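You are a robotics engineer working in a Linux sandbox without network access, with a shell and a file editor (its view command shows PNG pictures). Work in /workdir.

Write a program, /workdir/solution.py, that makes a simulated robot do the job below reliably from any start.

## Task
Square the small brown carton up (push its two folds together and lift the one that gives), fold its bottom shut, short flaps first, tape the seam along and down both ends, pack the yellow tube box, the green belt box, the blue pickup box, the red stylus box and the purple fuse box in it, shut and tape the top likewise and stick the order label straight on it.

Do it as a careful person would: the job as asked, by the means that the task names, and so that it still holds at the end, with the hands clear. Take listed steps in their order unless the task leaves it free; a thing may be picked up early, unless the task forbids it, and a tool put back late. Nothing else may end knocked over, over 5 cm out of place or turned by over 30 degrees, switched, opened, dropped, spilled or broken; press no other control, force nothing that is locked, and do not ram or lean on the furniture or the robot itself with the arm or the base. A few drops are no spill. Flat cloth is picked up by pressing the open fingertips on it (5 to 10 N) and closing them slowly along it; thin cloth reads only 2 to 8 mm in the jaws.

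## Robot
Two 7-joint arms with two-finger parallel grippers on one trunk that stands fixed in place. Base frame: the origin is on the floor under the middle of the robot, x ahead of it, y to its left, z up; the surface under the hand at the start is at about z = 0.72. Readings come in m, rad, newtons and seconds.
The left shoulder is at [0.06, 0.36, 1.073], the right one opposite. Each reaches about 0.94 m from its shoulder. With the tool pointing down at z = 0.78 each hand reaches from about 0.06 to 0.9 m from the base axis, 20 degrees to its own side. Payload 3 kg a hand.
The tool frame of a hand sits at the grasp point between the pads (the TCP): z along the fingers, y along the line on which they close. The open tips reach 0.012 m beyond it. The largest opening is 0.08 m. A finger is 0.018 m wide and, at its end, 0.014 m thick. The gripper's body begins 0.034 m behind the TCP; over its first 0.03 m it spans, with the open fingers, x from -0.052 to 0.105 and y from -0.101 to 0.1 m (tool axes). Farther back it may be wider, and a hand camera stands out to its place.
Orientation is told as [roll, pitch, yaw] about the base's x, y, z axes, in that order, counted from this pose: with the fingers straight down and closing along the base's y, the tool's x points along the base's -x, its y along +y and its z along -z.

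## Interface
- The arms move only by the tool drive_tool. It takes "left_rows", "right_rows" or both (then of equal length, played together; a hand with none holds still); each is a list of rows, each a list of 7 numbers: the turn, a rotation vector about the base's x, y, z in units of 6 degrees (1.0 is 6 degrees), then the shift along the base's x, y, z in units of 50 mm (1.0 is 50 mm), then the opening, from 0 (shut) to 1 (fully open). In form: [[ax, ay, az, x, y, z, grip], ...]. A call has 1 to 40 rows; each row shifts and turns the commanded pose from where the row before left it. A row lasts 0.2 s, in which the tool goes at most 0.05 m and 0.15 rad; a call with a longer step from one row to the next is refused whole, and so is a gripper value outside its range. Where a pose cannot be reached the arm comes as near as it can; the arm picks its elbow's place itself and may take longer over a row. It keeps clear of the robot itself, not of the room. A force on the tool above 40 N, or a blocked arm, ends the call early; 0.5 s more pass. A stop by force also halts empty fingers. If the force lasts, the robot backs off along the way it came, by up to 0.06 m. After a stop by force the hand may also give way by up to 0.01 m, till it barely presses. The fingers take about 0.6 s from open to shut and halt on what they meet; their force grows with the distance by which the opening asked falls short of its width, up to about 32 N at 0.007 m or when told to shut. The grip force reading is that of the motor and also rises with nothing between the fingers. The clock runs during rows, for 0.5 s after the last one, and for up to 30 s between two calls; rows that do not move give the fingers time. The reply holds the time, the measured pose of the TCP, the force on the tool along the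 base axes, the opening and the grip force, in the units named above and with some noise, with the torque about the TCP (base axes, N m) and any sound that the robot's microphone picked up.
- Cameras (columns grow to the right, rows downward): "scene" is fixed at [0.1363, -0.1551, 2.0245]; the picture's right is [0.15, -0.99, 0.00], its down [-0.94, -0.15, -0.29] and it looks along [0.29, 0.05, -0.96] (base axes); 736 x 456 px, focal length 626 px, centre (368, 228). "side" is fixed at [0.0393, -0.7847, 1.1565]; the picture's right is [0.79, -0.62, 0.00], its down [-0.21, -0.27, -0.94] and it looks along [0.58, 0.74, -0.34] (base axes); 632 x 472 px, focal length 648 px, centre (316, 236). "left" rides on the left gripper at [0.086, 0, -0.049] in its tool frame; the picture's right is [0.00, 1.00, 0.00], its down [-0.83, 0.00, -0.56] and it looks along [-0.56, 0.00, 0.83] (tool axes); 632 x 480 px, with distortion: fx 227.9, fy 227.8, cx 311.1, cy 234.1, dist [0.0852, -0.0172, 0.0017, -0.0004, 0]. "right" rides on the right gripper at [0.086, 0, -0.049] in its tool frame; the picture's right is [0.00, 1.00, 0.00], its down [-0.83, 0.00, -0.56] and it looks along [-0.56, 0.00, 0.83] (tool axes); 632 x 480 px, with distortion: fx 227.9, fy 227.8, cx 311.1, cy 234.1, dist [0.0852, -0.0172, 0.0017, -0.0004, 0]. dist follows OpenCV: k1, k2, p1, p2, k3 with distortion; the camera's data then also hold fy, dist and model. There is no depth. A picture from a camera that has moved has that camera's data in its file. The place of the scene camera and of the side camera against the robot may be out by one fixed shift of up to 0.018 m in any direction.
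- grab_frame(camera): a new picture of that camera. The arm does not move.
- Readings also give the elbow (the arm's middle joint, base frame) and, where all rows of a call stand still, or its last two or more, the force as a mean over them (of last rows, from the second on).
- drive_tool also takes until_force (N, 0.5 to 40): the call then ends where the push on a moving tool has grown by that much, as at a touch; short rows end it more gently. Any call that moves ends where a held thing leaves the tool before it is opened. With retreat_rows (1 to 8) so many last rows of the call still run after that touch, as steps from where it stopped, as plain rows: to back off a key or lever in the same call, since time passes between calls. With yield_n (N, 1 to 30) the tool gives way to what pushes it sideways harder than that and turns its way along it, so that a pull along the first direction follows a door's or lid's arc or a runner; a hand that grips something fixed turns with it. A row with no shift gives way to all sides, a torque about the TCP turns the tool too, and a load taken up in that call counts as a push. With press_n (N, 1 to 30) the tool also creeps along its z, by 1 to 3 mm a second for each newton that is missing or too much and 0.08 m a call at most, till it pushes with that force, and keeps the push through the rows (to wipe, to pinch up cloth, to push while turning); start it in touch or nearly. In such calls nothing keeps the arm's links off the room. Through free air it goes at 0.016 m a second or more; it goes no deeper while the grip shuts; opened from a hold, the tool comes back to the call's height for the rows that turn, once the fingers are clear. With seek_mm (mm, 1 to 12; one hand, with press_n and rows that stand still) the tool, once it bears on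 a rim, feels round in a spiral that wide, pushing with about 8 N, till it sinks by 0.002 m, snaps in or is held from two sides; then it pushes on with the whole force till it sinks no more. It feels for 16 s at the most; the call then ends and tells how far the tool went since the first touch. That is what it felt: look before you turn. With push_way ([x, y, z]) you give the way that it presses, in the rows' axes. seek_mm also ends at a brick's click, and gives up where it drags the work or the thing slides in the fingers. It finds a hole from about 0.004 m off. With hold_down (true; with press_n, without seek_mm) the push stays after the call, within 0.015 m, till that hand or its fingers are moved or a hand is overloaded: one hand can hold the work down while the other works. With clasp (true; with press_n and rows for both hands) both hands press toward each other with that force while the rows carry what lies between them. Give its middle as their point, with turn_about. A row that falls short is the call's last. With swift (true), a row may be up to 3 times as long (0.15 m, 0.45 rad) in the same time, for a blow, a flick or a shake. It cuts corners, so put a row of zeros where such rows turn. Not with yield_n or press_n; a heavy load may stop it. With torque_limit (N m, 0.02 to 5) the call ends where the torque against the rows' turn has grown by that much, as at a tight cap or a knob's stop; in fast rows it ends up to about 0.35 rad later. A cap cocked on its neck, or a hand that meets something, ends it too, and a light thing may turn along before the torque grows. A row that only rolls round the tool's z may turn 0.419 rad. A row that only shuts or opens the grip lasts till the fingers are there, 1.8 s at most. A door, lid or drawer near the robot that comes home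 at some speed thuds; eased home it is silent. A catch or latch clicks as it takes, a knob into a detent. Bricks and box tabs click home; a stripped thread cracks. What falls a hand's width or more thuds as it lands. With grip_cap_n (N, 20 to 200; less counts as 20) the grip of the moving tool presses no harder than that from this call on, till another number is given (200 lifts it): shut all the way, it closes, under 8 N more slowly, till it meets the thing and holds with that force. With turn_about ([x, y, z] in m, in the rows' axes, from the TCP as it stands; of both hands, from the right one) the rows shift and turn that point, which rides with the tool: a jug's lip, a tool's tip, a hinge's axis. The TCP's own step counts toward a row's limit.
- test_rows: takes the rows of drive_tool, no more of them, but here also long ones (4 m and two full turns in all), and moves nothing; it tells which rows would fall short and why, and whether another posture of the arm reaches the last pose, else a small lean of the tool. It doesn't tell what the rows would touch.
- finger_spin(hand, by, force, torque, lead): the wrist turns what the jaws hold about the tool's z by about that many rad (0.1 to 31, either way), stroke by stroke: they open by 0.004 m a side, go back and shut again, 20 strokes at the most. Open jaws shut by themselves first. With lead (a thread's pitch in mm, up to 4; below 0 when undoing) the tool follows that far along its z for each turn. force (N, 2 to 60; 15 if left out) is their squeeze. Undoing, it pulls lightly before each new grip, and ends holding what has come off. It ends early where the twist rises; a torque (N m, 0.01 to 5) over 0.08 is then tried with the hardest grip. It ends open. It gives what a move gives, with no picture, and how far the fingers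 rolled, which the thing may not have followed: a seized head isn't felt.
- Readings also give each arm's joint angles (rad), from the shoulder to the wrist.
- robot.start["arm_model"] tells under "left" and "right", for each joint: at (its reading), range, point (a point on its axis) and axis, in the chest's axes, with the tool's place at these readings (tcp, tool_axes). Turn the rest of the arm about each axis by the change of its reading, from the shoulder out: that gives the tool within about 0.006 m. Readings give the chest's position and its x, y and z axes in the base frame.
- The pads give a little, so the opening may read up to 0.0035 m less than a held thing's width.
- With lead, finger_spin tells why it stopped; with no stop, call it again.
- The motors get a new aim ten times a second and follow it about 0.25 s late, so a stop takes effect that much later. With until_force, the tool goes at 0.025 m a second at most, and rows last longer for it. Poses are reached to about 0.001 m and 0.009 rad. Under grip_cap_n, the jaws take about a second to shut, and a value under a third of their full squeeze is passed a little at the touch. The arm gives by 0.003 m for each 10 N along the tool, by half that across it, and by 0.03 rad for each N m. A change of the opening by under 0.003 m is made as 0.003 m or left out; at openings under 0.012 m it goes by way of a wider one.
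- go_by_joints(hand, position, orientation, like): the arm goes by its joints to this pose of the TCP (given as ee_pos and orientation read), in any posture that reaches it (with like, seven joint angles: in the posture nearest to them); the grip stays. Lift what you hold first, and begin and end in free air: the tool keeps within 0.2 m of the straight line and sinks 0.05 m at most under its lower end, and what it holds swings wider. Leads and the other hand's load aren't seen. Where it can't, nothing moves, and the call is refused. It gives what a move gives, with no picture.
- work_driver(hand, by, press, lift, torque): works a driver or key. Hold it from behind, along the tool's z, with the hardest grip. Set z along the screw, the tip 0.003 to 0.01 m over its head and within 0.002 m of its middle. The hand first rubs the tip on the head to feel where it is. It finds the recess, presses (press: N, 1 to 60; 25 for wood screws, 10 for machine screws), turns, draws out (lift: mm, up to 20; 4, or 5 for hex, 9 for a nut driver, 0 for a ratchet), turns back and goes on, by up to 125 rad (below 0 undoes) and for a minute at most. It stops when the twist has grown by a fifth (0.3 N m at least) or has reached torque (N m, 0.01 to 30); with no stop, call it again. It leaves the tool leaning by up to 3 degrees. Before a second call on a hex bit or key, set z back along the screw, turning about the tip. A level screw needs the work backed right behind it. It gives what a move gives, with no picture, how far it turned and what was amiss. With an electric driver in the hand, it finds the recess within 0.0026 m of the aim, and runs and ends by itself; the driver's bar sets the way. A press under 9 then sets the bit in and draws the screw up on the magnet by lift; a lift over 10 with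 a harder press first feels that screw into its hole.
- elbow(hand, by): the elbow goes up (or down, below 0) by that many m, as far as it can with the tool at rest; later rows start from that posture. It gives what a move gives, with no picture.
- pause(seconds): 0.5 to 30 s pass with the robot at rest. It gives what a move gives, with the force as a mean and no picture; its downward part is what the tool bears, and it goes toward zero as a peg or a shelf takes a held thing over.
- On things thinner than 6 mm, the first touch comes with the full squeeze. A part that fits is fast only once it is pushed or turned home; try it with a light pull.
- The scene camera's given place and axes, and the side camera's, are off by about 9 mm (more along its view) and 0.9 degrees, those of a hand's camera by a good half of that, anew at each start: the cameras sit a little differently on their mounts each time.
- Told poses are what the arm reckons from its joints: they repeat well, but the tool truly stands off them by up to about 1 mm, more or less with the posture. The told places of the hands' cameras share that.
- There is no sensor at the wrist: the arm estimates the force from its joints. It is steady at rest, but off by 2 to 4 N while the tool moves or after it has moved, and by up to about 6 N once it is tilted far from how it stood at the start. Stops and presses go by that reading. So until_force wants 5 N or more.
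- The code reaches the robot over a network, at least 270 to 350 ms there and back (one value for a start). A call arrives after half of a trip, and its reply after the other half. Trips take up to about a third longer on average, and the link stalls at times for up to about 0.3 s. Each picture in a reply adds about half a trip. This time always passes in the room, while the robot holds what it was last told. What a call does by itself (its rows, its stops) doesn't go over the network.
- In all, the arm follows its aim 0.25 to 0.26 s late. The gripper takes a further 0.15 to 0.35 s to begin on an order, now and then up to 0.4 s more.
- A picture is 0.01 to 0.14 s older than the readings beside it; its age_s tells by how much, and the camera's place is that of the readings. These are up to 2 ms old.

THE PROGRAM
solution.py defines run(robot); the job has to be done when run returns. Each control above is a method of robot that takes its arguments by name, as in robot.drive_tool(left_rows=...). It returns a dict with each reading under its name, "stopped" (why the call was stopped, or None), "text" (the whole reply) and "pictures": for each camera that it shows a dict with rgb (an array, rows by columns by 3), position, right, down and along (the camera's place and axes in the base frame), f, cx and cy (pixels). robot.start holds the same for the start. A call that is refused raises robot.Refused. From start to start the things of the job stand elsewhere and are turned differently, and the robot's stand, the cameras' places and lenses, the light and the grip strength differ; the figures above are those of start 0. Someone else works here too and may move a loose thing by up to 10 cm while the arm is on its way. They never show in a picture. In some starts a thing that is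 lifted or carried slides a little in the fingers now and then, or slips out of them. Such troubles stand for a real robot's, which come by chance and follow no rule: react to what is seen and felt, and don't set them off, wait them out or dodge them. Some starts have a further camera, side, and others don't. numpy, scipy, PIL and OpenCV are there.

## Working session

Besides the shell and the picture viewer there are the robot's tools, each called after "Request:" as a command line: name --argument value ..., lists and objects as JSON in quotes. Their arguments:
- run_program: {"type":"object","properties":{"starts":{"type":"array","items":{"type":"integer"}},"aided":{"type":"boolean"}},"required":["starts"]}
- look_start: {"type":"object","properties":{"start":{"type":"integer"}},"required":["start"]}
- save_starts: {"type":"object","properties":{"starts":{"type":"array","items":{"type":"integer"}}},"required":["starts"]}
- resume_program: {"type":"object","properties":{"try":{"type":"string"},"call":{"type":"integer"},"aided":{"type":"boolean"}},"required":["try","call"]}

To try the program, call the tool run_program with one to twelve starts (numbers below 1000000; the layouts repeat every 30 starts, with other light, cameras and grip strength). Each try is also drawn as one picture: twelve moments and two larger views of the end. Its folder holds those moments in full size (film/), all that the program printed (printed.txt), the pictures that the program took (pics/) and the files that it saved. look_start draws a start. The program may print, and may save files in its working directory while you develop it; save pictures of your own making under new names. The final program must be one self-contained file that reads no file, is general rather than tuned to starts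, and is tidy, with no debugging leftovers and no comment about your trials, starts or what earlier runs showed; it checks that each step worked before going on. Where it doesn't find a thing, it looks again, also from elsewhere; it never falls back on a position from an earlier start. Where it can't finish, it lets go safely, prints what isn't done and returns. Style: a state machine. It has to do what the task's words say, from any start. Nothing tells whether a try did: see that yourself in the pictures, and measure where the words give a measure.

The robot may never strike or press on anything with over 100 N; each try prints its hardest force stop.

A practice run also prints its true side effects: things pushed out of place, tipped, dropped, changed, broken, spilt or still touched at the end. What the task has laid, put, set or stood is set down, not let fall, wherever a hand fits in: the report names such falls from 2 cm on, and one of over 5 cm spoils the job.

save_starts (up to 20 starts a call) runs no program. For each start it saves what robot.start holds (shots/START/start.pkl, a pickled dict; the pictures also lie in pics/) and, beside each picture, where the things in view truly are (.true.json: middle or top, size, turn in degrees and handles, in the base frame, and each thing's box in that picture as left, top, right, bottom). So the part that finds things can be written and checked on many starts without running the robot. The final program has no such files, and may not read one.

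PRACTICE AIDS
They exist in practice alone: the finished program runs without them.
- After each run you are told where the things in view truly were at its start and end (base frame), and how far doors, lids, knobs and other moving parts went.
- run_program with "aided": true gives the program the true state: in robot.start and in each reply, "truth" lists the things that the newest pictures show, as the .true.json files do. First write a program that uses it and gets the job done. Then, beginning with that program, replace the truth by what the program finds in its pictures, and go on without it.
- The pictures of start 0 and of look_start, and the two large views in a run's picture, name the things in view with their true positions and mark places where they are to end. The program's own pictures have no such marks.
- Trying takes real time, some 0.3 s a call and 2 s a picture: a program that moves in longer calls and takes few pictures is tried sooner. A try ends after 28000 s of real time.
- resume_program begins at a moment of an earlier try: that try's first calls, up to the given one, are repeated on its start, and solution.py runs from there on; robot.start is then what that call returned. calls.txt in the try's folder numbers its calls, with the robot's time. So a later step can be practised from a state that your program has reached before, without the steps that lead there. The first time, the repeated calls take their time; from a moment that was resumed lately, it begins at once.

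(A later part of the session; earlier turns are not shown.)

```bash
cd /workdir; cat src/60_job.py
```

```text
# ----------------------------------------------------------------------------------------- job

STEPS = ("square the carton up", "fold its bottom shut", "tape its bottom", "pack the boxes",
         "fold its top shut", "tape its top", "stick the label on")
TRIES = {"assess": 60, "pack": 12, "clear": 10, "fold_short": 7, "fold_long": 6, "tape": 5}
OTHER_TRIES = 4


class Job:
    """The state machine: each state is a method that returns the name of the next one."""

    def __init__(self, robot):
        self.arms, self.eyes = Arms(robot), Eyes(robot)
        self.board = self.carton = None
        self.boxes = {}         # where the boxes outside the carton were last seen
        self.packed = []
        self.done = set()
        self.gun_home = None    # set while the right hand holds the gun

    def run(self, state):
        visits = Counter()
        while state != "finished":
            visits[state] += 1
            if visits[state] > TRIES.get(state, OTHER_TRIES):
                print(f"Giving up: '{state}' did not succeed.")
                break
            try:
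                state = getattr(self, state)()
            except Trouble as trouble:
                print(f"In '{state}': {trouble}")
                self.withdraw()
                state = "assess" if self.carton else "survey"
        missing = [step for step in STEPS if step not in self.done]
        if missing:
            self.withdraw()
            print("Not done: " + "; ".join(missing) + ".")
        else:
            print("The carton is packed, taped and labelled.")

    # Looking

    def survey(self):
        """Find the board, calibrate the hand cameras on it, and find the carton and the boxes."""
        arms, eyes = self.arms, self.eyes
        arms.travel(Pose(vec(0.44, 0.14, 1.06), downward(-X), OPEN),
                    Pose(vec(0.44, -0.32, 1.06), downward(-X), OPEN))
        views = eyes.look(*HANDS)
        board = eyes.find_board(views)
        if board is None:
            raise Trouble("the board is not in sight")
        middle = Carton("lying", *board.point(-0.02, 0.04, 0)[:2], 0, 88)
        arms.travel(lookout(middle, 1), lookout(middle, -1))
        views += eyes.look(*HANDS)
        arms.travel(Pose(board.point(-0.06, 0.25, 0.24), downward(-X), OPEN),
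                    Pose(board.point(-0.09, -0.19, 0.25), downward(-X), OPEN))
        views += eyes.look(*HANDS)
        self.board, self.carton = eyes.calibrate(views, board)
        if self.carton is None:
            raise Trouble("the carton is not in sight")
        for name in ITEMS:
            self.boxes[name] = eyes.find_box(views, name, self.board)
        return self.next_step()

    def assess(self):
        """Look at the carton from both sides and choose what to do with it."""
        self.arms.travel(lookout(self.carton, 1), lookout(self.carton, -1))
        self.see_carton(*HANDS)
        return self.next_step()

    def see_carton(self, *cameras):
        views = self.eyes.look(*cameras)
        carton = self.eyes.find_carton(views, self.carton, self.board)
        if carton is None:
            raise Trouble("the carton is not in sight")
        self.carton = carton
        return views

    def next_step(self):
        carton = self.carton
        short, long = carton.flaps[:2], carton.flaps[2:]
        if carton.posture == "lying":
            if any(box and self.in_the_way(box) for box in self.boxes.values()):
                return "clear"
            if abs(carton.skew) > 14:
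                return "square"
            self.done.add(STEPS[0])
            return "stand"
        if carton.posture == "on end":
            return "set_upright"
        upright = carton.posture == "upright"
        if min(long) > 80:
            if STEPS[5 if upright else 2] not in self.done:
                return "inspect_tape"
            return "label" if upright else "tip_over"
        if upright and len(self.packed) < len(ITEMS):
            return "spread" if max(long) > -60 else "pack"
        return "fold_short" if min(short) < 50 else "fold_long"

    def withdraw(self):
        """Let go safely and take both hands up."""
        arms = self.arms
        for attempt in (self.return_gun, lambda: self.raise_hand("left"),
                        lambda: self.raise_hand("right")):
            try:
                attempt()
            except Trouble as trouble:
                print(f"While withdrawing: {trouble}")
        arms.settle(*HANDS)

    def raise_hand(self, hand):
        pose = self.arms.aim[hand]
        free = pose.but(opening=min(OPEN, self.arms.width(hand) + 0.01), wait=0.2)
        clear = free.back(0.05).but(speed=SLOW, wait=0)
        above = clear.at_height(max(1.05, clear.p[2])).but(speed=FAST)
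        self.arms.move(**{hand: [free, clear, above, above.but(R=downward(-X))]}, grip_cap_n=200)

    # Erecting

    def workplace(self, posture):
        """The carton at the place on the board where both arms get at it best."""
        x, y = self.board.p[:2]
        left = np.interp(x - y, [0.76, 0.86], [0.03, 0.06])
        ahead = np.interp(x, [0.51, 0.61], [-0.035, -0.055])
        yaw = np.interp(x + y * 0.25, [0.44, 0.5, 0.56, 0.66], [121, 114, 104, 86])
        return Carton(posture, *self.board.point(ahead, left, 0)[:2], yaw)

    def square(self):
        left, right = squaring_paths(self.carton)
        self.arms.move(left[:3], right[:3])
        self.arms.move(left[3:], right[3:])
        shift = self.carton.left * WIDTH * (0.245 - sincos(self.carton.skew)[0] / 2)
        self.carton = replace(self.carton, x=self.carton.x + shift[0], y=self.carton.y + shift[1],
                              skew=5.0)
        return "assess"

    def pinch(self, path):
        """Follow a path with the left hand and shut it on a flap."""
        self.arms.move(path + [path[-1].but(opening=SHUT, wait=0.4)])
        if not 0.0015 < self.arms.width("left") < 0.006:
            raise Trouble("the flap is not between the fingers")

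    def stand(self):
        """Take the lying carton by its upper bottom flap and stand it on its head."""
        carton, goal = self.carton, self.workplace("inverted")
        start, R = carton.middle, carton.R
        s, c = sincos(carton.skew)
        grasp = Pose(start + R @ vec(WIDTH / 2 * c + CARD / 2, -WIDTH / 2 * s, HEIGHT / 2 + 0.048),
                     frame(-R[:, 2], R[:, 1]), 0.048)
        over = Pose(grasp.p + vec(-0.07, 0, 0.1), rot(R[:, 1], 45) @ grasp.R, 0.048)
        self.arms.move([Pose(over.p + vec(0.05, 0.1, 0.06), downward(-X), 0.048)],
                       [lookout(goal, -1, 0.3)])
        self.arms.unwind("left", over + Z * 0.03, ELBOW_AHEAD)
        self.pinch([grasp.back(0.05), grasp.but(speed=0.08)])

        def held(pitch, share, z, **how):
            Q = rot(Z, (goal.yaw - carton.yaw) * share) @ rot(R[:, 1], pitch)
            place = start + (goal.middle - start) * min(1, pitch / 90)
            return carried(grasp, start, vec(place[0], place[1], z), Q, **how)

        low = goal.middle[2]
        down = held(90, 1, low, speed=GENTLE)
        self.arms.move([held(0, 0, start[2] + 0.04, speed=SLOW), held(20, 0.05, 0.88),
                        held(45, 0.15, 0.89), held(70, 0.3, 0.88), held(90, 0.45, 0.868),
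                        held(90, 1, 0.865), held(90, 1, low + 0.012, speed=SLOW), down,
                        down.but(opening=0.032, wait=0.2), (down + Z * 0.07).but(speed=0.15)])
        self.carton = replace(goal, skew=carton.skew)
        return "assess"

    def tip_over(self):
        """Tilt the taped carton away, pinch the flap that rises, and lay the carton on its end."""
        arms, carton, tilt = self.arms, self.carton, 27
        left, near = carton.left, carton.near
        foot = vec(carton.x, carton.y, BOARD_TOP)
        edge, Q = foot - near * 0.099, rot(left, tilt)

        def pressing(angle, press, **how):
            point = edge + rot(left, angle) @ (near * 0.028 - left * 0.01 + Z * (0.157 - press))
            R = rot(left, max(0, angle - 13)) @ downward(near)
            return tip(point, R, 0.048, x=FINGER_EDGE, **how)

        grasp = Pose(edge + Q @ near * 0.196 + left * LONG_HINGE - near * 0.028 - Z * 0.011,
                     frame(-near, Z), 0.032)
        over = Pose(grasp.p + near * 0.06 + Z * 0.15, rot(left, 45) @ grasp.R, 0.032)
        arms.move([Pose(over.p + Z * 0.07 + left * 0.05, downward(azimuth(carton.yaw - 45))), over,
                   grasp.back(0.08) + Z * 0.03, grasp.back(0.08)],
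                  [None, lookout(carton, -1).but(R=downward(near)), pressing(0, -0.06)])
        arms.move(right=[pressing(0, -0.012, speed=0.08), pressing(0, 0.003, speed=GENTLE, wait=0.2)]
                  + [pressing(angle, 0.003, speed=0.06) for angle in (3, 6, 10, 15, 20, 24, tilt)])
        self.pinch([grasp.back(0.04).but(speed=0.15), grasp.but(speed=0.06)])
        goal = self.workplace("on end")
        start = edge + Q @ (foot + Z * 0.0785 - edge)
        end = goal.middle

        def held(angle, place, **how):
            share = (angle - tilt) / (90 - tilt)
            R = rot(Z, wrap(goal.yaw - carton.yaw) * share) @ rot(left, angle - tilt)
            return carried(grasp, start, place, R, **how)

        down = held(90, end, speed=GENTLE)
        arms.move([None, None, held(tilt, start + Z * 0.02), held(60, end + Z * 0.055),
                   held(90, end + Z * 0.03), held(90, end + Z * 0.012), down,
                   down.but(opening=0.032, wait=0.2), down.back(0.06).but(speed=0.15)],
                  [pressing(tilt, 0) + Z * 0.06, lookout(carton, -1, 0.3)])
        x, y, _ = end - goal.near * 0.0335
        self.carton = replace(goal, x=x, y=y, skew=-carton.skew)
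        return "set_upright"

    def set_upright(self):
        """Pinch a top flap of the carton that lies on its end and stand it on its bottom."""
        carton, goal = self.carton, self.workplace("upright")
        left, near = carton.left, carton.near
        start, end = carton.middle + near * 0.0335, goal.middle + Z * 0.0335
        grasp = Pose(start + near * 0.063 + left * LONG_HINGE + Z * 0.019,
                     rot(left, 10) @ frame(-near, Z), 0.048)

        def held(angle, place, **how):
            R = rot(Z, wrap(goal.yaw - carton.yaw) * angle / 90) @ rot(left, angle)
            return carried(grasp, start, place, R, **how)

        self.pinch([carried(grasp.back(0.065), start, start + Z * 0.06, rot(left, 20),
                            opening=0.048), grasp.back(0.055), grasp.but(speed=0.08)])
        down = held(90, end, speed=GENTLE)
        self.arms.move([held(0, start + Z * 0.04), held(45, (start + end) / 2 + Z * 0.063),
                        held(90, end + Z * 0.055), held(90, end + Z * 0.012), down,
                        down.but(opening=0.024, wait=0.2), down.back(0.1).but(speed=0.15)])
        self.carton = replace(goal, skew=carton.skew)
        return "assess"

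    # Flaps

    def fold_short(self):
        carton = self.carton
        peak, hold = (106, 3.0) if carton.posture == "upright" else (120, 1.0)
        side = 1 if carton.y > -0.1 or carton.x < 0.54 else -1
        worker, other = HANDS[::side]
        self.arms.move(**{other: [lookout(carton, -side, 0.28)]})
        for end, angle in ((-1, carton.flaps[1]), (1, carton.flaps[0])):
            if angle < 50:
                self.arms.move(**{worker: short_flap_path(carton, side, end, peak, hold)})
        self.carton = replace(carton, flaps=(62, 62) + carton.flaps[2:])
        return "assess"

    def fold_long(self):
        """Fold the long flaps over the short ones, one hand always holding down what is shut."""
        arms, carton = self.arms, self.carton
        left, upright = carton.left, carton.posture == "upright"
        if upright:
            rising = sweeping_path(carton, -1, 58, lambda angle: np.interp(
                angle, [-70, -20, 30], [0.05, 0, -0.048]))
            shutting = [long_flap_push(carton, -1, angle, -0.048, 0.052) for angle in (72, 86)]
            shutting.append(long_flap_push(carton, -1, 90, -0.048, 0.052, -0.004, GENTLE))
            pinning = sweeping_path(carton, 1, 60, lambda angle: -0.03)
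            pinning += [long_flap_push(carton, 1, 30, -0.03, gap=0.02, speed=FAST),
                        Pose(carton.point(0.17, 0.05, 0.13), downward(azimuth(carton.yaw + 45), 5)),
                        seam_pin(carton, -25, 0.06) + left * 0.02, seam_pin(carton, -25, 0.04),
                        seam_pin(carton, -25, 0.004, speed=SLOW)]
            pinning += [seam_pin(carton, angle, speed=SLOW) for angle in (0, 20, 40, 60, 75, 87)]
            pinning.append(seam_pin(carton, 90, -0.005, speed=GENTLE))
        else:
            rising = dragging_path(carton, -1, 60)
            shutting = [long_flap_drag(carton, -1, angle) for angle in (75, 88)]
            pinning = dragging_path(carton, 1, 90) + [long_flap_drag(carton, 1, 90, 0.004, GENTLE)]
        hold = tip(carton.point(0.029, 0, 0.001 - SHORT_DROP), downward(left, 12), OPEN,
                   x=FINGER_EDGE, speed=0.08)
        arms.move([(hold + Z * 0.1).but(speed=FAST), (hold + Z * 0.04).but(speed=0.15), hold], rising)
        arms.move([(hold + Z * 0.04 + left * 0.005).but(speed=FAST),
                   (hold + Z * 0.1 + left * 0.05).but(speed=FAST)], [None, None] + shutting)
        arms.move(pinning)
        lifted = (shutting[-1] + Z * 0.03 - left * 0.01).but(speed=SLOW)
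        arms.move(right=[lifted, (lifted + Z * 0.09 - left * 0.12).but(speed=FAST),
                         lookout(carton, -1, 0.2)])
        arms.settle("right")
        self.carton = replace(carton, flaps=(90, 90, 90, 90))
        self.see_carton("right")
        if min(self.carton.flaps[2:]) < 80:
            raise Trouble("the long flaps are not shut")
        self.done.add(STEPS[4 if upright else 1])
        return "tape"

    def spread(self):
        carton = self.carton
        self.arms.move(spreading_path(carton, 1), spreading_path(carton, -1))
        self.carton = replace(carton, flaps=carton.flaps[:2] + (-85, -85))
        return "assess"

    # Tape

    def take_gun(self):
        arms = self.arms
        arms.travel(right=Pose(self.board.point(-0.03, -0.3, 0.22), downward(-X), OPEN))
        gun = self.eyes.find_gun(self.eyes.look("right"), self.board)
        if gun is None:
            raise Trouble("the tape gun is not in sight")
        grasp = Pose(gun.p, gun.R @ downward(-X), 0.044)
        arms.move(right=[grasp + Z * 0.1, grasp + Z * 0.02, grasp.but(speed=0.04),
                         grasp.but(opening=SHUT, wait=0.4)])
        if abs(arms.width("right") - 0.022) > 0.004:
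            raise Trouble("the gun's handle is not between the fingers")
        self.gun_home = grasp.but(opening=None)

    def return_gun(self):
        if self.gun_home is None:
            return
        home, self.gun_home = self.gun_home, None
        down = (home + Z * 0.0015).but(speed=GENTLE, wait=0.2)
        self.arms.move(right=[home.at_height(1.0), home + Z * 0.016, down, down.but(opening=0.044),
                              home + Z * 0.2])
        self.arms.unwind("right", Pose(home.p + vec(-0.04, 0.04, 0.28), downward(-X)))

    def tape(self):
        """Run the gun up the far end, along the seam and down the near end, and cut the tape."""
        arms, carton = self.arms, self.carton
        self.take_gun()

        def at(*place, **how):
            return gun_pose(carton, *place, **how)

        beside = at(0, 0.05, 90, speed=FAST) - carton.left * 0.22
        beside = beside.at_height(max(1.0, beside.p[2]))
        arms.move(right=[self.gun_home.at_height(1.0), beside, at(-0.135, 0.04, 100, speed=FAST)])
        arms.move(right=[at(-0.135, -0.02, 100, speed=0.12), at(-0.125, -0.066, 100, speed=0.12),
                         at(-0.1088, -0.066, 100, speed=GENTLE, wait=0.6), at(-0.1088, -0.045, 100),
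                         at(-0.1092, -0.004, 100), at(-0.107, 0.005, 100), at(-0.1, 0.0095, 95),
                         at(-0.09, 0.009, 85), at(-0.05, 0.009, 85)])
        pin = arms.aim["left"]
        side = tip(carton.point(0.052, 0, 0.002), downward(carton.left, 45), OPEN, x=FINGER_EDGE)
        arms.move([(pin + Z * 0.05).but(opening=OPEN), pin + Z * 0.07 + carton.left * 0.14,
                   side + carton.left * 0.04 + Z * 0.05, None, (side + Z * 0.01).but(speed=SLOW),
                   (side - Z * 0.006).but(speed=GENTLE)],
                  [None, None, None, at(0.04, 0.009, 80, speed=SLOW)])
        arms.move(right=[at(0.095, 0.0098, 75, speed=SLOW), at(0.11, 0.0098, 70, speed=SLOW),
                         at(0.125, 0, 55, speed=SLOW), at(0.125, -0.02, 30, speed=SLOW),
                         at(0.125, -0.03, 30, speed=SLOW, wait=0.2)])
        arms.move(right=[at(0.1105, -0.03, 30, speed=GENTLE),
                         at(0.1105, -0.066, 30, speed=GENTLE, wait=0.4), at(0.115, -0.068, 45),
                         at(0.118, -0.072, 53, wait=0.6), at(0.16, -0.05, 55, speed=0.15),
                         at(0.16, 0.1, 80, speed=0.15)])
        arms.move([side + Z * 0.05 + carton.left * 0.02, lookout(carton, 1, 0.2)], [None, beside])
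        self.return_gun()
        return "inspect_tape"

    def inspect_tape(self):
        """Look at the seam and at both ends."""
        carton = self.carton
        poses = []
        for side in (1, -1):
            way = unit(carton.left * 0.6 - carton.near) * side
            poses.append(Pose(carton.point(0, 0, 0.14) + way * 0.15, downward(way), OPEN))
        self.arms.travel(*poses)
        views = self.see_carton(*HANDS)
        if min(self.carton.flaps[2:]) < 80 or not self.eyes.taped(views, self.carton):
            raise Trouble("the tape does not hold")
        self.done.add(STEPS[5 if carton.posture == "upright" else 2])
        self.arms.travel(lookout(carton, 1), lookout(carton, -1))
        return self.next_step()

    # Boxes

    def obstacles(self, but, carton=None):
        others = [box for name, box in self.boxes.items() if box and name != but]
        return furniture(self.board) + (carton or self.carton).panels() + others

    def in_the_way(self, box):
        """Whether a box lies where the carton or the hands around it have to go."""
        edge = max(0.235, self.workplace("upright").y - self.board.p[1] + 0.15)
        return ((box.corners() - self.board.p) @ self.board.R[:, 1]).min() < edge

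    def search_box(self, name):
        """Look over the board, from one place after another, till a box is found."""
        for x, y in ((-0.06, 0.28), (0.05, 0.4), (-0.16, 0.4), (0.0, 0.1), (-0.12, -0.05)):
            self.arms.travel(Pose(self.board.point(x, y, 0.3), downward(-X), OPEN))
            box = self.eyes.find_box(self.eyes.look("left"), name, self.board)
            if box:
                self.boxes[name] = box
                return box
        raise Trouble(f"the {name} is not in sight")

    def hover(self, name, grips):
        """Go above a box with the best of some grips that the arm can take, and look at it again.

        Returns that grip, or None if there is none.
        """
        for _ in range(3):
            box = self.boxes[name] or self.search_box(name)
            for grip in ranked(grips(box), box, self.obstacles(name))[:12]:
                pose = grip.pose(box)
                above = pose.back(0.09)
                path = [above.at_height(max(above.p[2], 0.95)), above]
                if self.arms.reaches("left", path + [pose]):
                    break
            else:
                return None
            self.arms.move(path)
            self.arms.settle("left")
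            seen = self.eyes.find_box(self.eyes.look("left"), name, self.board, box)
            self.boxes[name] = seen
            if seen and np.abs(seen.corners() - box.corners()).max() < 0.012:
                return grip
            self.arms.move(path[:1])
        raise Trouble(f"the {name} is not where it was seen")

    def pick(self, name, grip):
        """Take the box under the left hand and lift it."""
        arms, box = self.arms, self.boxes[name]
        pose = grip.pose(box)
        arms.move([pose.back(grip.depth + 0.014)])
        self.boxes[name] = None
        if arms.move([pose.but(speed=GENTLE)], until_force=8):
            raise Trouble(f"the fingers met something at the {name}")
        arms.move([pose.but(opening=SHUT, wait=0.4)], grip_cap_n=20)
        if abs(arms.width("left") - grip.width(box)) > 0.006:
            raise Trouble(f"the {name} is not between the fingers")
        arms.move([Pose(pose.p + Z * 0.03, pose.R, speed=SLOW), Pose(pose.p, pose.R).at_height(0.93)])

    def put(self, pose):
        """Set the box in the left hand down, and rise from it."""
        arms = self.arms
        arms.move([(pose + Z * 0.02).but(speed=0.15)])
        arms.move([pose.but(speed=GENTLE)], until_force=7)
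        free = arms.aim["left"].but(opening=arms.width("left") + 0.01)
        arms.move([free.but(wait=0.2), free.back(0.03).but(speed=SLOW),
                   free.back(0.03).at_height(0.96)], grip_cap_n=200)

    def parking(self, name, box, grip):
        """Free places beside the work for a held box, as it would lie there, the best first."""
        later = replace(self.workplace("upright"), flaps=(0, 0, -80, -80))
        obstacles = self.obstacles(name) + later.panels()
        level = replace(grip, roll=0.0, depth=grip.depth - grip.width(box) / 2
                        * abs(sincos(grip.roll)[0]))
        places = []
        for x, y, yaw in itertools.product((-0.1, -0.04, 0.02, 0.08), (0.31, 0.46), (0, -90, 180)):
            z = box.size[2] / 2 + (0 if y < BOARD_SIZE[1] / 2 else TABLE_TOP - BOARD_TOP)
            spot = Block(self.board.point(x, y, z), rot(Z, yaw - 90 * grip.quarter_turns + 180),
                         box.size)
            gap = min(block.distance(spot.p) for block in obstacles[2:]) - max(box.size) / 2
            if gap < 0.025 or self.in_the_way(spot):
                continue
            cost = effort(level.pose(spot), obstacles)
            if cost is not None and ranked(packing_grips(spot, ITEMS[name])
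                                           or moving_grips(spot)[:1], spot, obstacles):
                places.append((cost + np.linalg.norm(spot.p - box.p), spot))
        return [(spot, level.pose(spot)) for _, spot in sorted(places, key=lambda pair: pair[0])]

    def shift_box(self, name):
        """Move a box to a place where it is out of the way and easy to take."""
        grip = self.hover(name, moving_grips)
        if grip is None:
            raise Trouble(f"there is no way to take the {name}")
        places = self.parking(name, self.boxes[name], grip)
        if not places:
            raise Trouble(f"there is no free place for the {name}")
        self.pick(name, grip)
        spot, pose = places[0]
        pose = (pose + Z * 0.001).but(opening=None)
        self.arms.move([pose.at_height(0.93)])
        self.put(pose)
        self.boxes[name] = spot

    def clear(self):
        """Move the boxes out of the space that the work needs."""
        self.arms.move(right=[lookout(self.carton, -1, 0.3).but(R=downward(-X))])
        for name, box in self.boxes.items():
            if box and self.in_the_way(box):
                self.shift_box(name)
        return "assess"

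    def pack(self):
        """Put the next box in its place in the carton."""
        arms = self.arms
        name = next(name for name in ITEMS if name not in self.packed)
        item = ITEMS[name]
        if np.linalg.norm(arms.aim["right"].p - lookout(self.carton, -1, 0.25).p) > 0.03:
            arms.move(right=[lookout(self.carton, -1, 0.25)])
        grip = self.hover(name, lambda box: packing_grips(box, item))
        if grip is None:
            self.shift_box(name)
            return "pack"

        def place(carton):
            reach = packing_reach(item)
            z = BOARD_TOP + 2 * CARD + item.base + item.size[2] + 0.001 - grip.depth + FINGER_TIP
            pose = Pose(carton.point(item.left, reach), downward(carton.near * -np.sign(reach)))
            return pose.at_height(max(z, carton.rim - 0.031))

        self.pick(name, grip)
        arms.move([place(self.carton).at_height(0.94)])
        arms.settle("left")
        self.see_carton("right", "left")
        self.put(place(self.carton))
        arms.settle("left")
        if not self.eyes.shows_inside(self.eyes.look("left"), self.carton, name):
            raise Trouble(f"the {name} is not in the carton")
        self.packed.append(name)
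        if len(self.packed) < len(ITEMS):
            return "pack"
        self.done.add(STEPS[3])
        return "assess"

    # Label

    def label(self):
        """Lay the label beside the seam with the right hand and press it on with the left."""
        arms, carton = self.arms, self.carton
        left, near = carton.left, carton.near
        arms.travel(right=Pose(self.board.point(-0.02, -0.208, 0.24), downward(-Y), OPEN))
        label = self.eyes.find_label(self.eyes.look("right"), self.board)
        if label is None:
            raise Trouble("the label is not in sight")
        R = label.R @ rot(Y, 50) @ frame(X, -Y)
        grasp = tip(label.point(-0.033, 0, 0.001), R, 0.032)
        shut = grasp.but(opening=SHUT, speed=0.02)
        arms.move(right=[grasp.back(0.06) + Z * 0.05, grasp.back(0.03).but(speed=SLOW),
                         grasp.but(speed=0.05, wait=0.2)])
        arms.move(right=[shut.but(wait=0.4), shut + Z * 0.004, (shut + Z * 0.008).but(wait=0.4)])
        middle, (s, c) = carton.point(0.036, 0, 0.002), sincos(50)
        R = frame(-near * c - Z * s, -left)

        def laying(angle, up=0.0, **how):
            sine, cosine = sincos(angle)
            return tip(middle - near * 0.045 + 0.06 * (near * cosine + Z * sine)
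                       + 0.019 * (near * c + Z * s) + Z * up, R, **how)

        way = unit(left - near)
        pin = tip(middle - near * 0.028, downward(way, 35), SHUT, x=FINGER_EDGE)
        arms.move([None, None, pin + way * 0.12 + Z * 0.12, pin + way * 0.07 + Z * 0.07],
                  [(shut + vec(-0.01, 0, 0.03)).but(speed=0.06),
                   (shut + vec(-0.05, 0, 0.12)).but(speed=0.15), laying(55, 0.05), laying(55, 0.008)])
        laid = laying(2, speed=0.06, wait=0.2)
        arms.move([None] * 5 + [(pin + way * 0.005 + Z * 0.012).but(speed=SLOW),
                                (pin - Z * 0.004).but(speed=GENTLE, wait=0.2)],
                  [laying(angle, speed=0.06) for angle in (55, 40, 25, 12)] + [laid])
        free = laid.but(opening=0.01, speed=0.02, wait=0.4)
        arms.move(right=[free] + [free + near * d + Z * 0.002 for d in (0.006, 0.012, 0.025)]
                  + [(free + near * 0.04 + Z * 0.02).but(speed=0.06, wait=0),
                     (free + near * 0.04 + Z * 0.15 - left * 0.2).but(speed=FAST, wait=0)])
        path = [pin + Z * 0.025]
        for along in (0.0, 0.03):
            press = tip(middle + near * along, downward(left), SHUT)
            path += [press + Z * 0.02, (press + Z * 0.008).but(speed=SLOW),
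                     (press - Z * 0.004).but(speed=GENTLE, wait=0.4),
                     (press + Z * 0.02).but(speed=SLOW)]
        arms.move(path + [path[-1] + Z * 0.08])
        return "inspect_label"

    def inspect_label(self):
        self.arms.travel(lookout(self.carton, 1), lookout(self.carton, -1))
        views = self.see_carton(*HANDS)
        if not self.eyes.labelled(views, self.carton):
            raise Trouble("the label is not straight on the carton")
        self.done.add(STEPS[6])
        return "finished"


def run(robot):
    Job(robot).run("survey")
```

```bash
cd /workdir; cat dev/h_log.py dev/h_truth.py dev/h_opt.py dev/resume.py; cat tools/s.sh; cat tools/f.py
```

```text
# ---- dev: logging, state saving, resuming
import pickle as _pk, base64 as _b64, time as _time
_LOG=open('log.txt','w'); _SAVED=[]; _GRABS=[]; _TRUTH={}
def log(*a): print(*a,file=_LOG,flush=True)
def _flat(o):
    if isinstance(o,(Block,Carton,Pose)): return (type(o).__name__,{k:_flat(v) for k,v in vars(o).items()})
    if isinstance(o,dict): return {k:_flat(v) for k,v in o.items()}
    return o
def _unflat(o):
    if isinstance(o,tuple) and len(o)==2 and o[0] in ('Block','Carton','Pose'): return globals()[o[0]](**{k:_unflat(v) for k,v in o[1].items()})
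    if isinstance(o,dict): return {k:_unflat(v) for k,v in o.items()}
    return o
def _angles(T):
    o=[]
    for t in T:
        n=t['name']
        if n=='small brown carton': o.insert(0,f"C{t['centre']}y{t['yaw']:.0f}t{t['tilt']}")
        elif 'now' in t and 'carton' in n: o.append(''.join(w[0] for w in n.split()[3:])+f"{t['now']:.0f}")
    return ' '.join(sorted(o)).replace(', ',',')
class Spy:
    def __init__(s,robot): s._r=robot; s.start=robot.start; s.Refused=robot.Refused; s.t=robot.start.get('t',0); s.n=0; s.job=None; s.state=''; s.see(robot.start)
    def see(s,r):
        for t in r.get('truth',[]): _TRUTH[t['name']]=dict(t,seen=s.n)
    def __getattr__(s,name):
        f=getattr(s._r,name)
        def call(**k):
            s.n+=1
            try: r=f(**k)
            except s.Refused as e: log('  #%d'%s.n,name,'REFUSED',e); raise
            s.t=r.get('t',s.t); s.see(r)
            if name=='grab_frame':
                j=s.job; _GRABS.append(dict(n=s.n,cam=k['camera'],state=s.state,t=s.t,truth=dict(_TRUTH),carton=_flat(j.carton),aim=_flat(j.arms.aim),packed=list(j.packed),done=set(j.done)))
                _pk.dump(_GRABS,open('grabs.pkl','wb'))
            elif name=='test_rows':
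                if 'fall short' in r['text']: log('  #%d'%s.n,'test:',r['text'][:150].replace('\n',' '))
            else:
                extra=[l[:170] for l in r['text'].split('\n') if l.startswith('heard') or 'reach' in l]
                hs=[h for h in HANDS if h+'_rows' in k or k.get('hand')==h]
                log('  #%d t%.0f'%(s.n,s.t),name[:5],*[f"{h[0]}{r[h+'_ee_pos']}F{np.round(r[h+'_wrist_force']).astype(int).tolist()}w{r[h+'_gripper_width']}".replace(', ',',') for h in hs],r['stopped'] or '',*extra,_angles(r.get('truth',[])))
            return r
        return call
_KEEP=('board','carton','boxes','packed','done','gun_home')
def _traced(name):
    f=getattr(Job,name)
    def g(self):
        spy=self.arms.robot; spy.state=name
        _SAVED.append(dict(n=spy.n,t=spy.t,state=name,aim=_flat(self.arms.aim),eyes=_flat({k:v for k,v in vars(self.eyes).items() if k!='robot'}),truth=dict(_TRUTH),**{k:_pk.loads(_pk.dumps(_flat(getattr(self,k)))) for k in _KEEP}))
        _pk.dump(_SAVED,open('states.pkl','wb'))
        c=self.carton
        log('[%d] %s t=%.0f'%(len(_SAVED)-1,name,spy.t),c and '%s %.3f %.3f y%.1f s%.0f %s'%(c.posture,c.x,c.y,c.yaw,c.skew,np.round(c.flaps).astype(int)))
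        if name==STOP_AT[0] and (STOP_AT[1] is None or c.posture==STOP_AT[1]): raise SystemExit
        try: return f(self)
        except Trouble as e:
            log('  TROUBLE',e); _TROUBLES.append(e)
            if len(_TROUBLES)>MAX_TROUBLES:
                for cam in ('scene','left','right'): spy.grab_frame(camera=cam)
                print('stop at',name,e); raise SystemExit
            raise
    setattr(Job,name,g)
for _n in 'survey assess clear square stand fold_short fold_long tape inspect_tape tip_over set_upright spread pack label inspect_label shift'.split():
    if hasattr(Job,_n): _traced(_n)
_move0=Arms.move
def _move(self,left=None,right=None,**o):
    r=_move0(self,left,right,**o); j=self.robot.job; out=[]
    for h,p in zip(HANDS,(left,right)):
        if p:
            m,a=self.pose(h),self.aim[h]; out.append(h[0]+'e'+str(np.round((m.p-a.p)*1000,1).tolist())+str(np.round(np.degrees(rotvec(m.R@a.R.T)),1).tolist()))
    if j.gun_home is not None and right:
        m=self.pose('right'); c=j.carton; d=m.p+m.R@ROLLER-c.point(); g=_TRUTH.get('red tape gun')
        out.append('roller l%.1f n%.1f u%.1f'%(d@c.left*1000,d@c.near*1000,d[2]*1000))
        if g['seen']==self.robot.n: out.append('gun'+str(np.round((vec(*g['centre'])-m.p)@m.R*1000).astype(int).tolist()))
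    log('  #%d ~'%self.robot.n,' '.join(out).replace(', ',','))
    return r
def _stepwise(self,left=None,right=None,**o):
    if self.robot.state not in STEPWISE or o: return _move(self,left,right,**o)
    for a,b in itertools.zip_longest(left or [],right or []):
        if a or b: _move(self,a and [a],b and [b])
Arms.move=_stepwise; STEPWISE=()
STOP_AT=(None,None); MAX_TROUBLES=0; _TROUBLES=[]; RESUME=None
def run(robot):
    spy=Spy(robot); j=spy.job=Job(spy); first='survey'
    if RESUME:
        S=_pk.loads(_b64.b64decode(RESUME)); first=S['state']; spy.n=S['n']; j.arms.aim=_unflat(S['aim']); vars(j.eyes).update(_unflat(S['eyes']))
        for k,v in S['truth'].items(): _TRUTH.setdefault(k,v)
        for k in _KEEP: setattr(j,k,_unflat(S[k]))
        if 'true_carton' in globals() and j.carton and j.carton.posture!='on end': j.carton=true_carton(_TRUTH,j.carton)
    try: j.run(first)
    except SystemExit: pass
    log('END t=%.0f'%spy.t)


# ---- dev: truth-driven eyes
def true_carton(T,e):
    C=T['small brown carton']; f=vec(*C['centre']); W=[t for n,t in T.items() if n.endswith(' wall')]; w=max(W,key=lambda t:t['seen'])
    th=180-w['now'] if w['name'].endswith('back wall') else w['now']
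    posture='lying' if f[2]<0.745 else 'upright' if f[2]<0.79 else 'inverted' if abs(f[2]-0.8415)<0.004 else 'on end'
    if posture=='lying':
        yaw=wrap(C['yaw']+90,180); m=f-azimuth(yaw+90)*0.0675*sincos(th)[1]
        return Carton(posture,m[0],m[1],yaw,90-th)
    y0=e.yaw if e and e.posture!='lying' else 100; yaw=y0+wrap(C['yaw']+90-y0,180); sk=(90-th)*(1 if posture=='inverted' else -1); L=azimuth(yaw); N=np.cross(Z,L)
    c=f+0.069*L-N*0.069*math.tan(math.radians(sk)); fl=list(e.flaps if e else (0,0,0,0)); end='top' if posture=='upright' else 'bottom'
    for n,t in T.items():
        if n.endswith(end+' flap') and t['seen']>=C['seen']-2:
            d=vec(*t['pivot'])-c; a,b=d@N,d@L; fl[(0 if a>0 else 1) if abs(a)>abs(b) else (2 if b>0 else 3)]=t['now']
    if min(fl[2:])>75: fl[:2]=90,90
    return Carton(posture,c[0],c[1],yaw,sk,tuple(fl))
def true_board(T):
    if 'packing job board' in T: t=T['packing job board']; return Block(vec(*t['centre'][:2],0.73),rot(Z,t['yaw']+90))
    return Block(vec(*T['label feeder']['centre'][:2],0.73)-[0.101,-0.208,0],np.eye(3))
def true_box(T,name,board):
    t=T[name]; R=rot(Z,t['yaw']); p=vec(*t['centre'])
    if 3<t['tilt']<60:
        d=p-board.p; out=X*np.sign(d[0]) if abs(d[0])-0.165>abs(d[1])-0.39 else Y*np.sign(d[1]); R=rot(np.cross(Z,out),t['tilt'])@R
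    return Block(p,R,vec(*t['size']))
class TrueEyes:
    def __init__(s,robot): s.robot=robot
    def look(s,*cams):
        if len(cams)==2: s.robot.grab_frame(camera='scene')
        return [s.robot.grab_frame(camera=c)['pictures'][c] for c in cams]
    def find_board(s,v): return true_board(_TRUTH)
    def calibrate(s,v,b): return true_board(_TRUTH),true_carton(_TRUTH,None)
    def find_carton(s,v,e,b): return true_carton(_TRUTH,e)
    def find_box(s,v,name,board,expected=None):
        if name not in _TRUTH or _TRUTH[name]['seen']<s.robot.n-10: return None
        b=true_box(_TRUTH,name,board)
        if expected:
            alts=[Block(b.p,b.R@rot(Z,90*k),b.size[[k%2,1-k%2,2]]) for k in range(4)]
            b=min((a for a in alts if np.abs(a.size-expected.size).max()<0.002),key=lambda a:np.abs(a.R-expected.R).sum(),default=b)
        return b
    def find_gun(s,v,b):
        t=_TRUTH['red tape gun']; R=rot(Z,t['yaw']-180); return Block(vec(*t['centre'])+R@vec(0.037,0.016,0.015),R)
    def find_label(s,v,b):
        t=_TRUTH['order label']; return Block(vec(*t['centre']),rot(Z,t['yaw']+90))
    def taped(s,*a): log('  tape',{k:v for n,t in _TRUTH.items() if 'tape' in n for k,v in t.items() if k in('name','centre')}); return True
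    def labelled(s,v,c): log('  label',_TRUTH['order label']); return True
    def shows_inside(s,v,c,name):
        t=_TRUTH[name]; d=vec(*t['centre'])-c.point(); log('  packed',name,'near %.3f left %.3f z %.3f yaw %.0f tilt %.0f'%(d@c.near,d@c.left,t['centre'][2],wrap(t['yaw']-c.yaw-90,180),t['tilt'])); return abs(d@c.near)<0.1 and abs(d@c.left)<0.07
Eyes=TrueEyes

STOP_AT=('inspect_tape',None)
def _tape(self):
    arms, carton = self.arms, self.carton; arms.robot.state='tape'; log('[0] tape x',carton)
    self.take_gun()
    def at(*place, **how): return gun_pose(carton, *place, **how)
    beside = at(0, 0.05, 90, speed=FAST) - carton.left * 0.22
    beside = beside.at_height(max(1.0, beside.p[2]))
    arms.move(right=[self.gun_home.at_height(1.0), beside, at(-0.135, 0.04, 100, speed=FAST)])
    arms.move(right=[at(-0.135, -0.02, 100, speed=0.12), at(-0.125, -0.066, 100, speed=0.12,wait=0.4)])
    for n in (-0.113,-0.111,-0.109,-0.107,-0.105,-0.103,-0.101):
        arms.move(right=[at(n, -0.066, 100, speed=GENTLE, wait=0.4)])
    for w in ((-0.104,-0.055,100),(-0.104,-0.045,100),(-0.105,-0.025,100),(-0.106,-0.004,100),(-0.105,0.005,100),(-0.1,0.0095,95),(-0.09,0.009,85),(-0.05,0.009,85)):
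        arms.move(right=[at(*w,wait=0.4)])
    arms.robot.grab_frame(camera='scene')
    try: arms.robot.grab_frame(camera='side')
    except Exception: pass
    raise SystemExit
Job.tape=_tape
"""resume.py RUNDIR INDEX [state] -> dev/h_resume.py and the call number"""
import sys,pickle,base64,glob,re
d=glob.glob('/workdir/runs/'+sys.argv[1]+'*')[0]; S=pickle.load(open(d+'/states.pkl','rb'))[int(sys.argv[2])]
if len(sys.argv)>3: S['state']=sys.argv[3]
open('/workdir/dev/h_resume.py','w').write("\nRESUME=%r\n"%base64.b64encode(pickle.dumps(S)))
L=open(d+'/calls.txt').read().strip().split('\n')
last=int(re.findall(r'\d+',L[-1])[0]); total=max(int(x) for x in re.findall(r'#(\d+)',open(d+'/log.txt').read()))
print(d,S['state'],'n',S['n'],'t',S['t']); print(*[l[:100] for l in L if re.search(r'\b%s'%re.escape('%.1f'%S['t'])[:-1],l)],sep='\n')
#!/bin/bash
for d in /workdir/runs/$1*; do echo "== ${d##*/}"; grep -v '^  #' $d/log.txt | grep -v '\] assess' | cut -c1-${2:-130}; done
"""f.py RUN state [nth]: compact force log of a state"""
import sys,glob,re
for d in sorted(glob.glob('/workdir/runs/'+sys.argv[1]+'*')):
    L=re.sub(r'\n  #\d+ ~',' |',open(d+'/log.txt').read()).split('\n['); S=[s for s in L if re.match(r'\[?\d+\] '+sys.argv[2]+' ',s)]
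    if not S: continue
    s=S[int(sys.argv[3]) if len(sys.argv)>3 else -1]; print(d.split('/')[-1],s.split('\n')[0]); keep=sys.argv[4].split(',') if len(sys.argv)>4 else None
    for l in s.split('\n')[1:]:
        if not l.startswith('  #'): print(l[:150]); continue
        l=re.sub(r'\[[-\d.]+,[-\d.]+,[-\d.]+\]F','',l); l=re.sub(r'w0\.(\d\d\d)\d?',r'w\1',l).replace(' drive','').replace('the readings are from after the stop); the commanded pose is now the measured one','')
        if keep: l=' '.join(w for w in l.split() if not re.fullmatch(r'[bflr](w|[bt]f)-?\d+',w) or any(w.startswith(k) for k in keep))
        print(l[:250])
```

```bash
cd /workdir; ls dev runs | tr '\n' ' '; python3 tools/f.py 053_start6 tip_over; python3 tools/f.py 055 tape | tail -20
```

```text
dev: bk.py body.py cam.py h_log.py h_opt.py h_rehearse.py h_resume.py h_t1.py h_truth.py kin.py lib.py mk.sh prog.py resume.py truth.py wdet.py wsearch.py wshow.py  runs: 003_start0 004_start0 005_start0 006_start0 007_start0 008_start0 009_start0 010_start0 011_start0 012_start0 013_start0 014_start0 015_start0 016_start0 017_start0 018_start0 019_start0 020_start0 021_start0 022_start0 023_start1 023_start2 024_start0 025_start0 026_start0 027_start0 028_start0 029_start0 030_start0 031_start0 032_start0 033_start0 034_start0 035_start0 036_start0 037_start0 038_start0 039_start0 040_start0 041_start0 042_start0 043_start0 044_start0 045_start0 046_start0 047_start0 048_start1 048_start11 048_start15 048_start16 048_start18 048_start20 048_start25 048_start3 048_start4 048_start5 048_start6 048_start9 049_start18 049_start20 049_start3 050_start0 051_start0 051_start3 051_start9 052_start1 052_start3 053_start3 053_start6 054_start3 055_start3 053_start6 10] tip_over t=169 inverted 0.601 -0.130 y90.0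 s3 [90 90 90 90]
  #56 t176 l[3,1,-1]w031 r[0,0,0]w048  C[0.598,-0.199,0.841]y0t90 bbf90 bw93 fbf90 lbf90 ltf0 lw87 rbf90 rw87
  #57 t180 r[0,-1,2]w048  C[0.605,-0.204,0.841]y3t90 btf1 bw93 lbf90 ltf0 lw87 rbf90 rtf-0 rw87
  #58 t183 l[-15,0,1]w0.0  C[0.636,-0.208,0.844]y-8t90 bbf90 btf10 bw93 lbf90 ltf0 lw87 rbf90 rw87
  TROUBLE the flap is not between the fingers
END t=183

  #59 t144 r[0,2,3]w021  C[0.432,-0.081,0.841]y25t90 bbf90 bw93 fbf90 lbf90 lw87 rbf90 | re[-0.8,0.1,0.0][0.2,-0.1,-0.1]
  #60 t150 r[0,-4,-2]w021  C[0.432,-0.081,0.841]y25t90 bbf90 bw93 fbf90 lbf90 ltf0 lw87 rbf90 | re[0.6,-1.1,-0.2][0.1,0.1,-0.4] roller l-0.4 n-135.2 u41.9 gun[35,-17,16]
  #61 t152 r[-1,-2,-4]w021  C[0.432,-0.081,0.841]y25t90 bbf90 bw93 fbf90 lbf90 ltf0 lw87 rbf90 | re[0.1,-0.4,0.2][0.4,-0.1,0.1] roller l0.2 n-125.5 u-64.0 gun[35,-17,16]
  #62 t154 r[1,-2,-4]w021  C[0.433,-0.081,0.841]y25t90 bbf90 bw93 fbf90 lbf90 ltf0 lw87 rbf90 | re[1.0,-0.9,0.1][0.5,-0.3,0.1] roller l-0.5 n-115.0 u-64.4 gun[35,-17,16]
  #63 t156 r[2,-1,-4]w021  C[0.432,-0.081,0.841]y25t90 bbf90 bw93 fbf90 lbf90 ltf0 lw87 rbf90 | re[1.2,-0.3,0.5][0.7,-0.8,0.1] roller l-0.1 n-115.0 u-64.5 gun[35,-17,16]
  #64 t157 r[3,-1,-4]w021  C[0.432,-0.081,0.841]y25t90 bbf90 bw93 fbf90 lbf90 ltf0 lw87 rbf90 | re[1.6,-0.7,-0.1][0.8,-1.2,-0.1] roller l-0.3 n-114.4 u-65.6 gun[35,-18,16]
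  #65 t158 r[4,-1,-4]w021  C[0.432,-0.081,0.841]y25t90 bbf90 bw93 fbf90 lbf90 ltf0 lw87 rbf90 | re[2.2,-0.0,0.5][0.8,-1.4,-0.1] roller l-0.3 n-113.8 u-65.2 gun[35,-18,16]
  #66 t160 r[4,-1,-4]w022  C[0.432,-0.081,0.841]y25t90 bbf90 bw93 fbf90 lbf90 ltf0 lw87 rbf90 | re[1.8,-0.2,-0.1][0.9,-1.5,-0.3] roller l-0.1 n-111.7 u-65.9 gun[35,-18,16]
  #67 t161 r[5,-1,-2]w022  C[0.432,-0.081,0.841]y25t90 bbf90 bw93 fbf90 lbf90 ltf0 lw87 rbf90 | re[1.9,-0.7,0.3][0.9,-1.3,-0.3] roller l-0.5 n-109.1 u-65.3 gun[35,-19,16]
  #68 t163 r[4,-1,-4]w022  C[0.432,-0.081,0.841]y25t90 bbf90 bw93 fbf90 lbf90 ltf0 lw87 rbf90 | re[2.2,-0.2,0.6][0.9,-1.3,-0.3] roller l-0.1 n-107.5 u-65.0 gun[34,-18,16]
  #69 t164 r[2,-1,-3]w022  C[0.432,-0.081,0.841]y25t90 bbf90 bw93 fbf90 lbf90 ltf0 lw87 rbf90 | re[1.5,-0.3,0.1][0.5,-0.6,0.1] roller l-0.3 n-107.4 u-53.6 gun[34,-18,15]
  #70 t166 r[3,-1,-3]w022  C[0.432,-0.081,0.841]y25t90 bbf90 bw93 fbf90 lbf90 ltf0 lw87 rbf90 | re[1.1,-0.4,0.2][0.5,-0.6,0.1] roller l-0.4 n-107.2 u-43.6 gun[34,-19,15]
  #71 t168 r[2,-1,-3]w022  C[0.432,-0.081,0.841]y25t90 bbf90 bw93 fbf90 lbf90 ltf0 lw87 rbf90 | re[1.2,-0.5,0.6][0.5,-0.5,0.1] roller l-0.4 n-107.7 u-23.0 gun[35,-18,16]
  #72 t170 r[1,-2,-4]w022  C[0.432,-0.081,0.841]y25t90 bbf90 bw93 fbf90 lbf90 ltf0 lw87 rbf90 | re[1.1,-0.3,0.0][0.5,-0.2,0.2] roller l-0.0 n-108.0 u-2.3 gun[35,-19,16]
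  #73 t171 r[1,-2,-4]w022  C[0.432,-0.081,0.841]y25t90 bbf90 bw93 fbf90 lbf90 ltf0 lw87 rbf90 | re[0.1,-0.2,0.2][0.4,-0.2,0.1] roller l0.6 n-106.2 u6.9 gun[36,-17,15]
  #74 t173 r[-1,-2,-2]w021  heard: rip C[0.432,-0.081,0.841]y25t90 bbf90 bw93 fbf90 lbf90 ltf0 lw87 rbf90 | re[0.6,-0.8,0.2][0.3,0.1,-0.2] roller l-0.0 n-100.4 u11.7 gun[35,-17,15]
  #75 t175 r[0,-1,-2]w021  C[0.432,-0.081,0.841]y25t90 bbf90 bw93 fbf90 lbf90 ltf0 lw87 rbf90 | re[-0.0,-0.7,0.6][0.0,0.2,0.1] roller l-0.2 n-89.0 u11.7 gun[35,-17,15]
  #76 t177 r[0,-3,2]w021  heard: rip C[0.432,-0.081,0.841]y25t90 bbf90 bw93 fbf90 lbf90 ltf0 lw87 rbf90 | re[-0.1,-0.3,0.7][0.2,-0.1,0.0] roller l0.2 n-50.4 u11.6 gun[35,-17,16]
END t=177
```

```bash
cd /workdir; grep -n "^def " dev/lib.py; python3 tools/f.py 053_start6 tape
```

```text
7:def V(*a): return np.array(a,float)
8:def unit(v): v=np.asarray(v,float); return v/np.linalg.norm(v)
9:def rot(axis,deg): return Rot.from_rotvec(unit(axis)*math.radians(deg)).as_matrix()
10:def ori(roll=0,pitch=0,yaw=0): return Rot.from_euler('xyz',[roll,pitch,yaw],degrees=True).as_matrix()@R0
11:def axes(z,x):
13:def rotvec(R): return Rot.from_matrix(R).as_rotvec()
96:def view(target,along,down,dist):
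102:def gunpose(roller,phi,e):
106:def clasp(c,psi,gap,tau=30,g=0.2):
112:def both(b,W,**kw): return b.move(left=[w[0] for w in W],right=[w[1] for w in W],tag='both',**kw)
113:def azim(a): a=math.radians(a); return V(math.cos(a),math.sin(a),0)
114:def hand(cam,tilt=0):
116:def sc(a): a=math.radians(a); return math.sin(a),math.cos(a)
117:def tip(p,R,g=None,x=0,y=0): return (p-R@V(x,y,0.012),R,g)
118:def fold_short(b,c,phi,H0,end,skew=5,peak=120):
129:def cpose(b,near=110):
132:def fold_long(b,c,phi,H0,skew=3):
156:def gun0(roller,phi,e):
159:def claspR(L,side,tau):
161:def turn1(c,phi,tilt=30,p0=-50):
170:def turn2(phi):
175:def roll(phi,t0=35,t1=25,half=0.071,sg=1,g=0.25):
185:def turnA(phi,p=17):
191:def turnB(phi,p=15,cam=1):
196:def upright(b):
202:def spread(b,c,phi,peak=145):
213:def sweep(c,phi,H0,side,a,s,tilt=35,r=0.056,gap=0):
217:def close_long(b,c,phi,H0,a0):
239:def pack(b,c,phi,name,T):
248:def close2(b,c,phi,H0,a0,dbg=True):
263:def pin(b,c,phi,H,s=0.06,g=1,pre=0.005):
266:def tape(b,c,phi,H,gun):
291:def raise_long(b,c,phi,H0,peak=62):
300:def shut_long(b,c,phi,H0):
316:def label_get(b,P):
321:def label_lay(b,M,t,p,pics=True):
337:def label2(b,c,phi,H,P):
360:def shut_long(b,c,phi,H0,a0=-20):
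383:def guard(b):
053_start6 8] tape t=105 inverted 0.601 -0.130 y90.0 s3 [90 90 90 90]
  #40 t109 r[0,1,1]w080  C[0.598,-0.199,0.841]y0t90 bbf90 bw93 fbf90 ftf0 lbf90 ltf0 lw87 rbf90
  #42 t114 r[0,0,2]w022  C[0.598,-0.199,0.841]y0t90 bbf90 bw93 fbf90 lbf90 lw87 rbf90
  #43 t120 r[1,0,-4]w022  C[0.598,-0.199,0.841]y0t90 bbf90 bw93 fbf90 lbf90 ltf0 lw87 rbf90
  #44 t127 r[3,1,4]w022  heard: rip, rip C[0.598,-0.198,0.841]y0t90 bbf90 bw93 fbf90 lbf90 ltf0 lw87 rbf90
  #45 t134 l[1,-2,14]w079 r[3,0,5]w022  heard: rip, rip C[0.597,-0.199,0.841]y0t90 bbf90 bw93 fbf90 lbf90 lw87 rbf90 rw87
  #46 t141 r[1,0,-3]w022  heard: rip C[0.597,-0.2,0.841]y0t90 bbf90 bw93 fbf90 lbf90 lw87 rbf90 rw87
  #47 t148 r[1,1,-4]w022  heard: rip, snap C[0.598,-0.2,0.841]y0t90 bbf90 bw93 fbf90 lbf90 lw87 rbf90 rw87
  #48 t151 l[0,-2,3]w079 r[1,1,-5]w022  C[0.598,-0.199,0.841]y0t90 bbf90 bw93 fbf90 lbf90 lw87 rbf90 rw87
  #49 t159 r[0,-1,2]w044  C[0.598,-0.199,0.841]y0t90 bbf90 bw93 fbf90 lbf90 rbf90 rw87
  #50 t161 go_by r[1,0,2]w044  C[0.598,-0.199,0.841]y0t90 bbf90 bw93 fbf90 lbf90 rbf90 rw87
```

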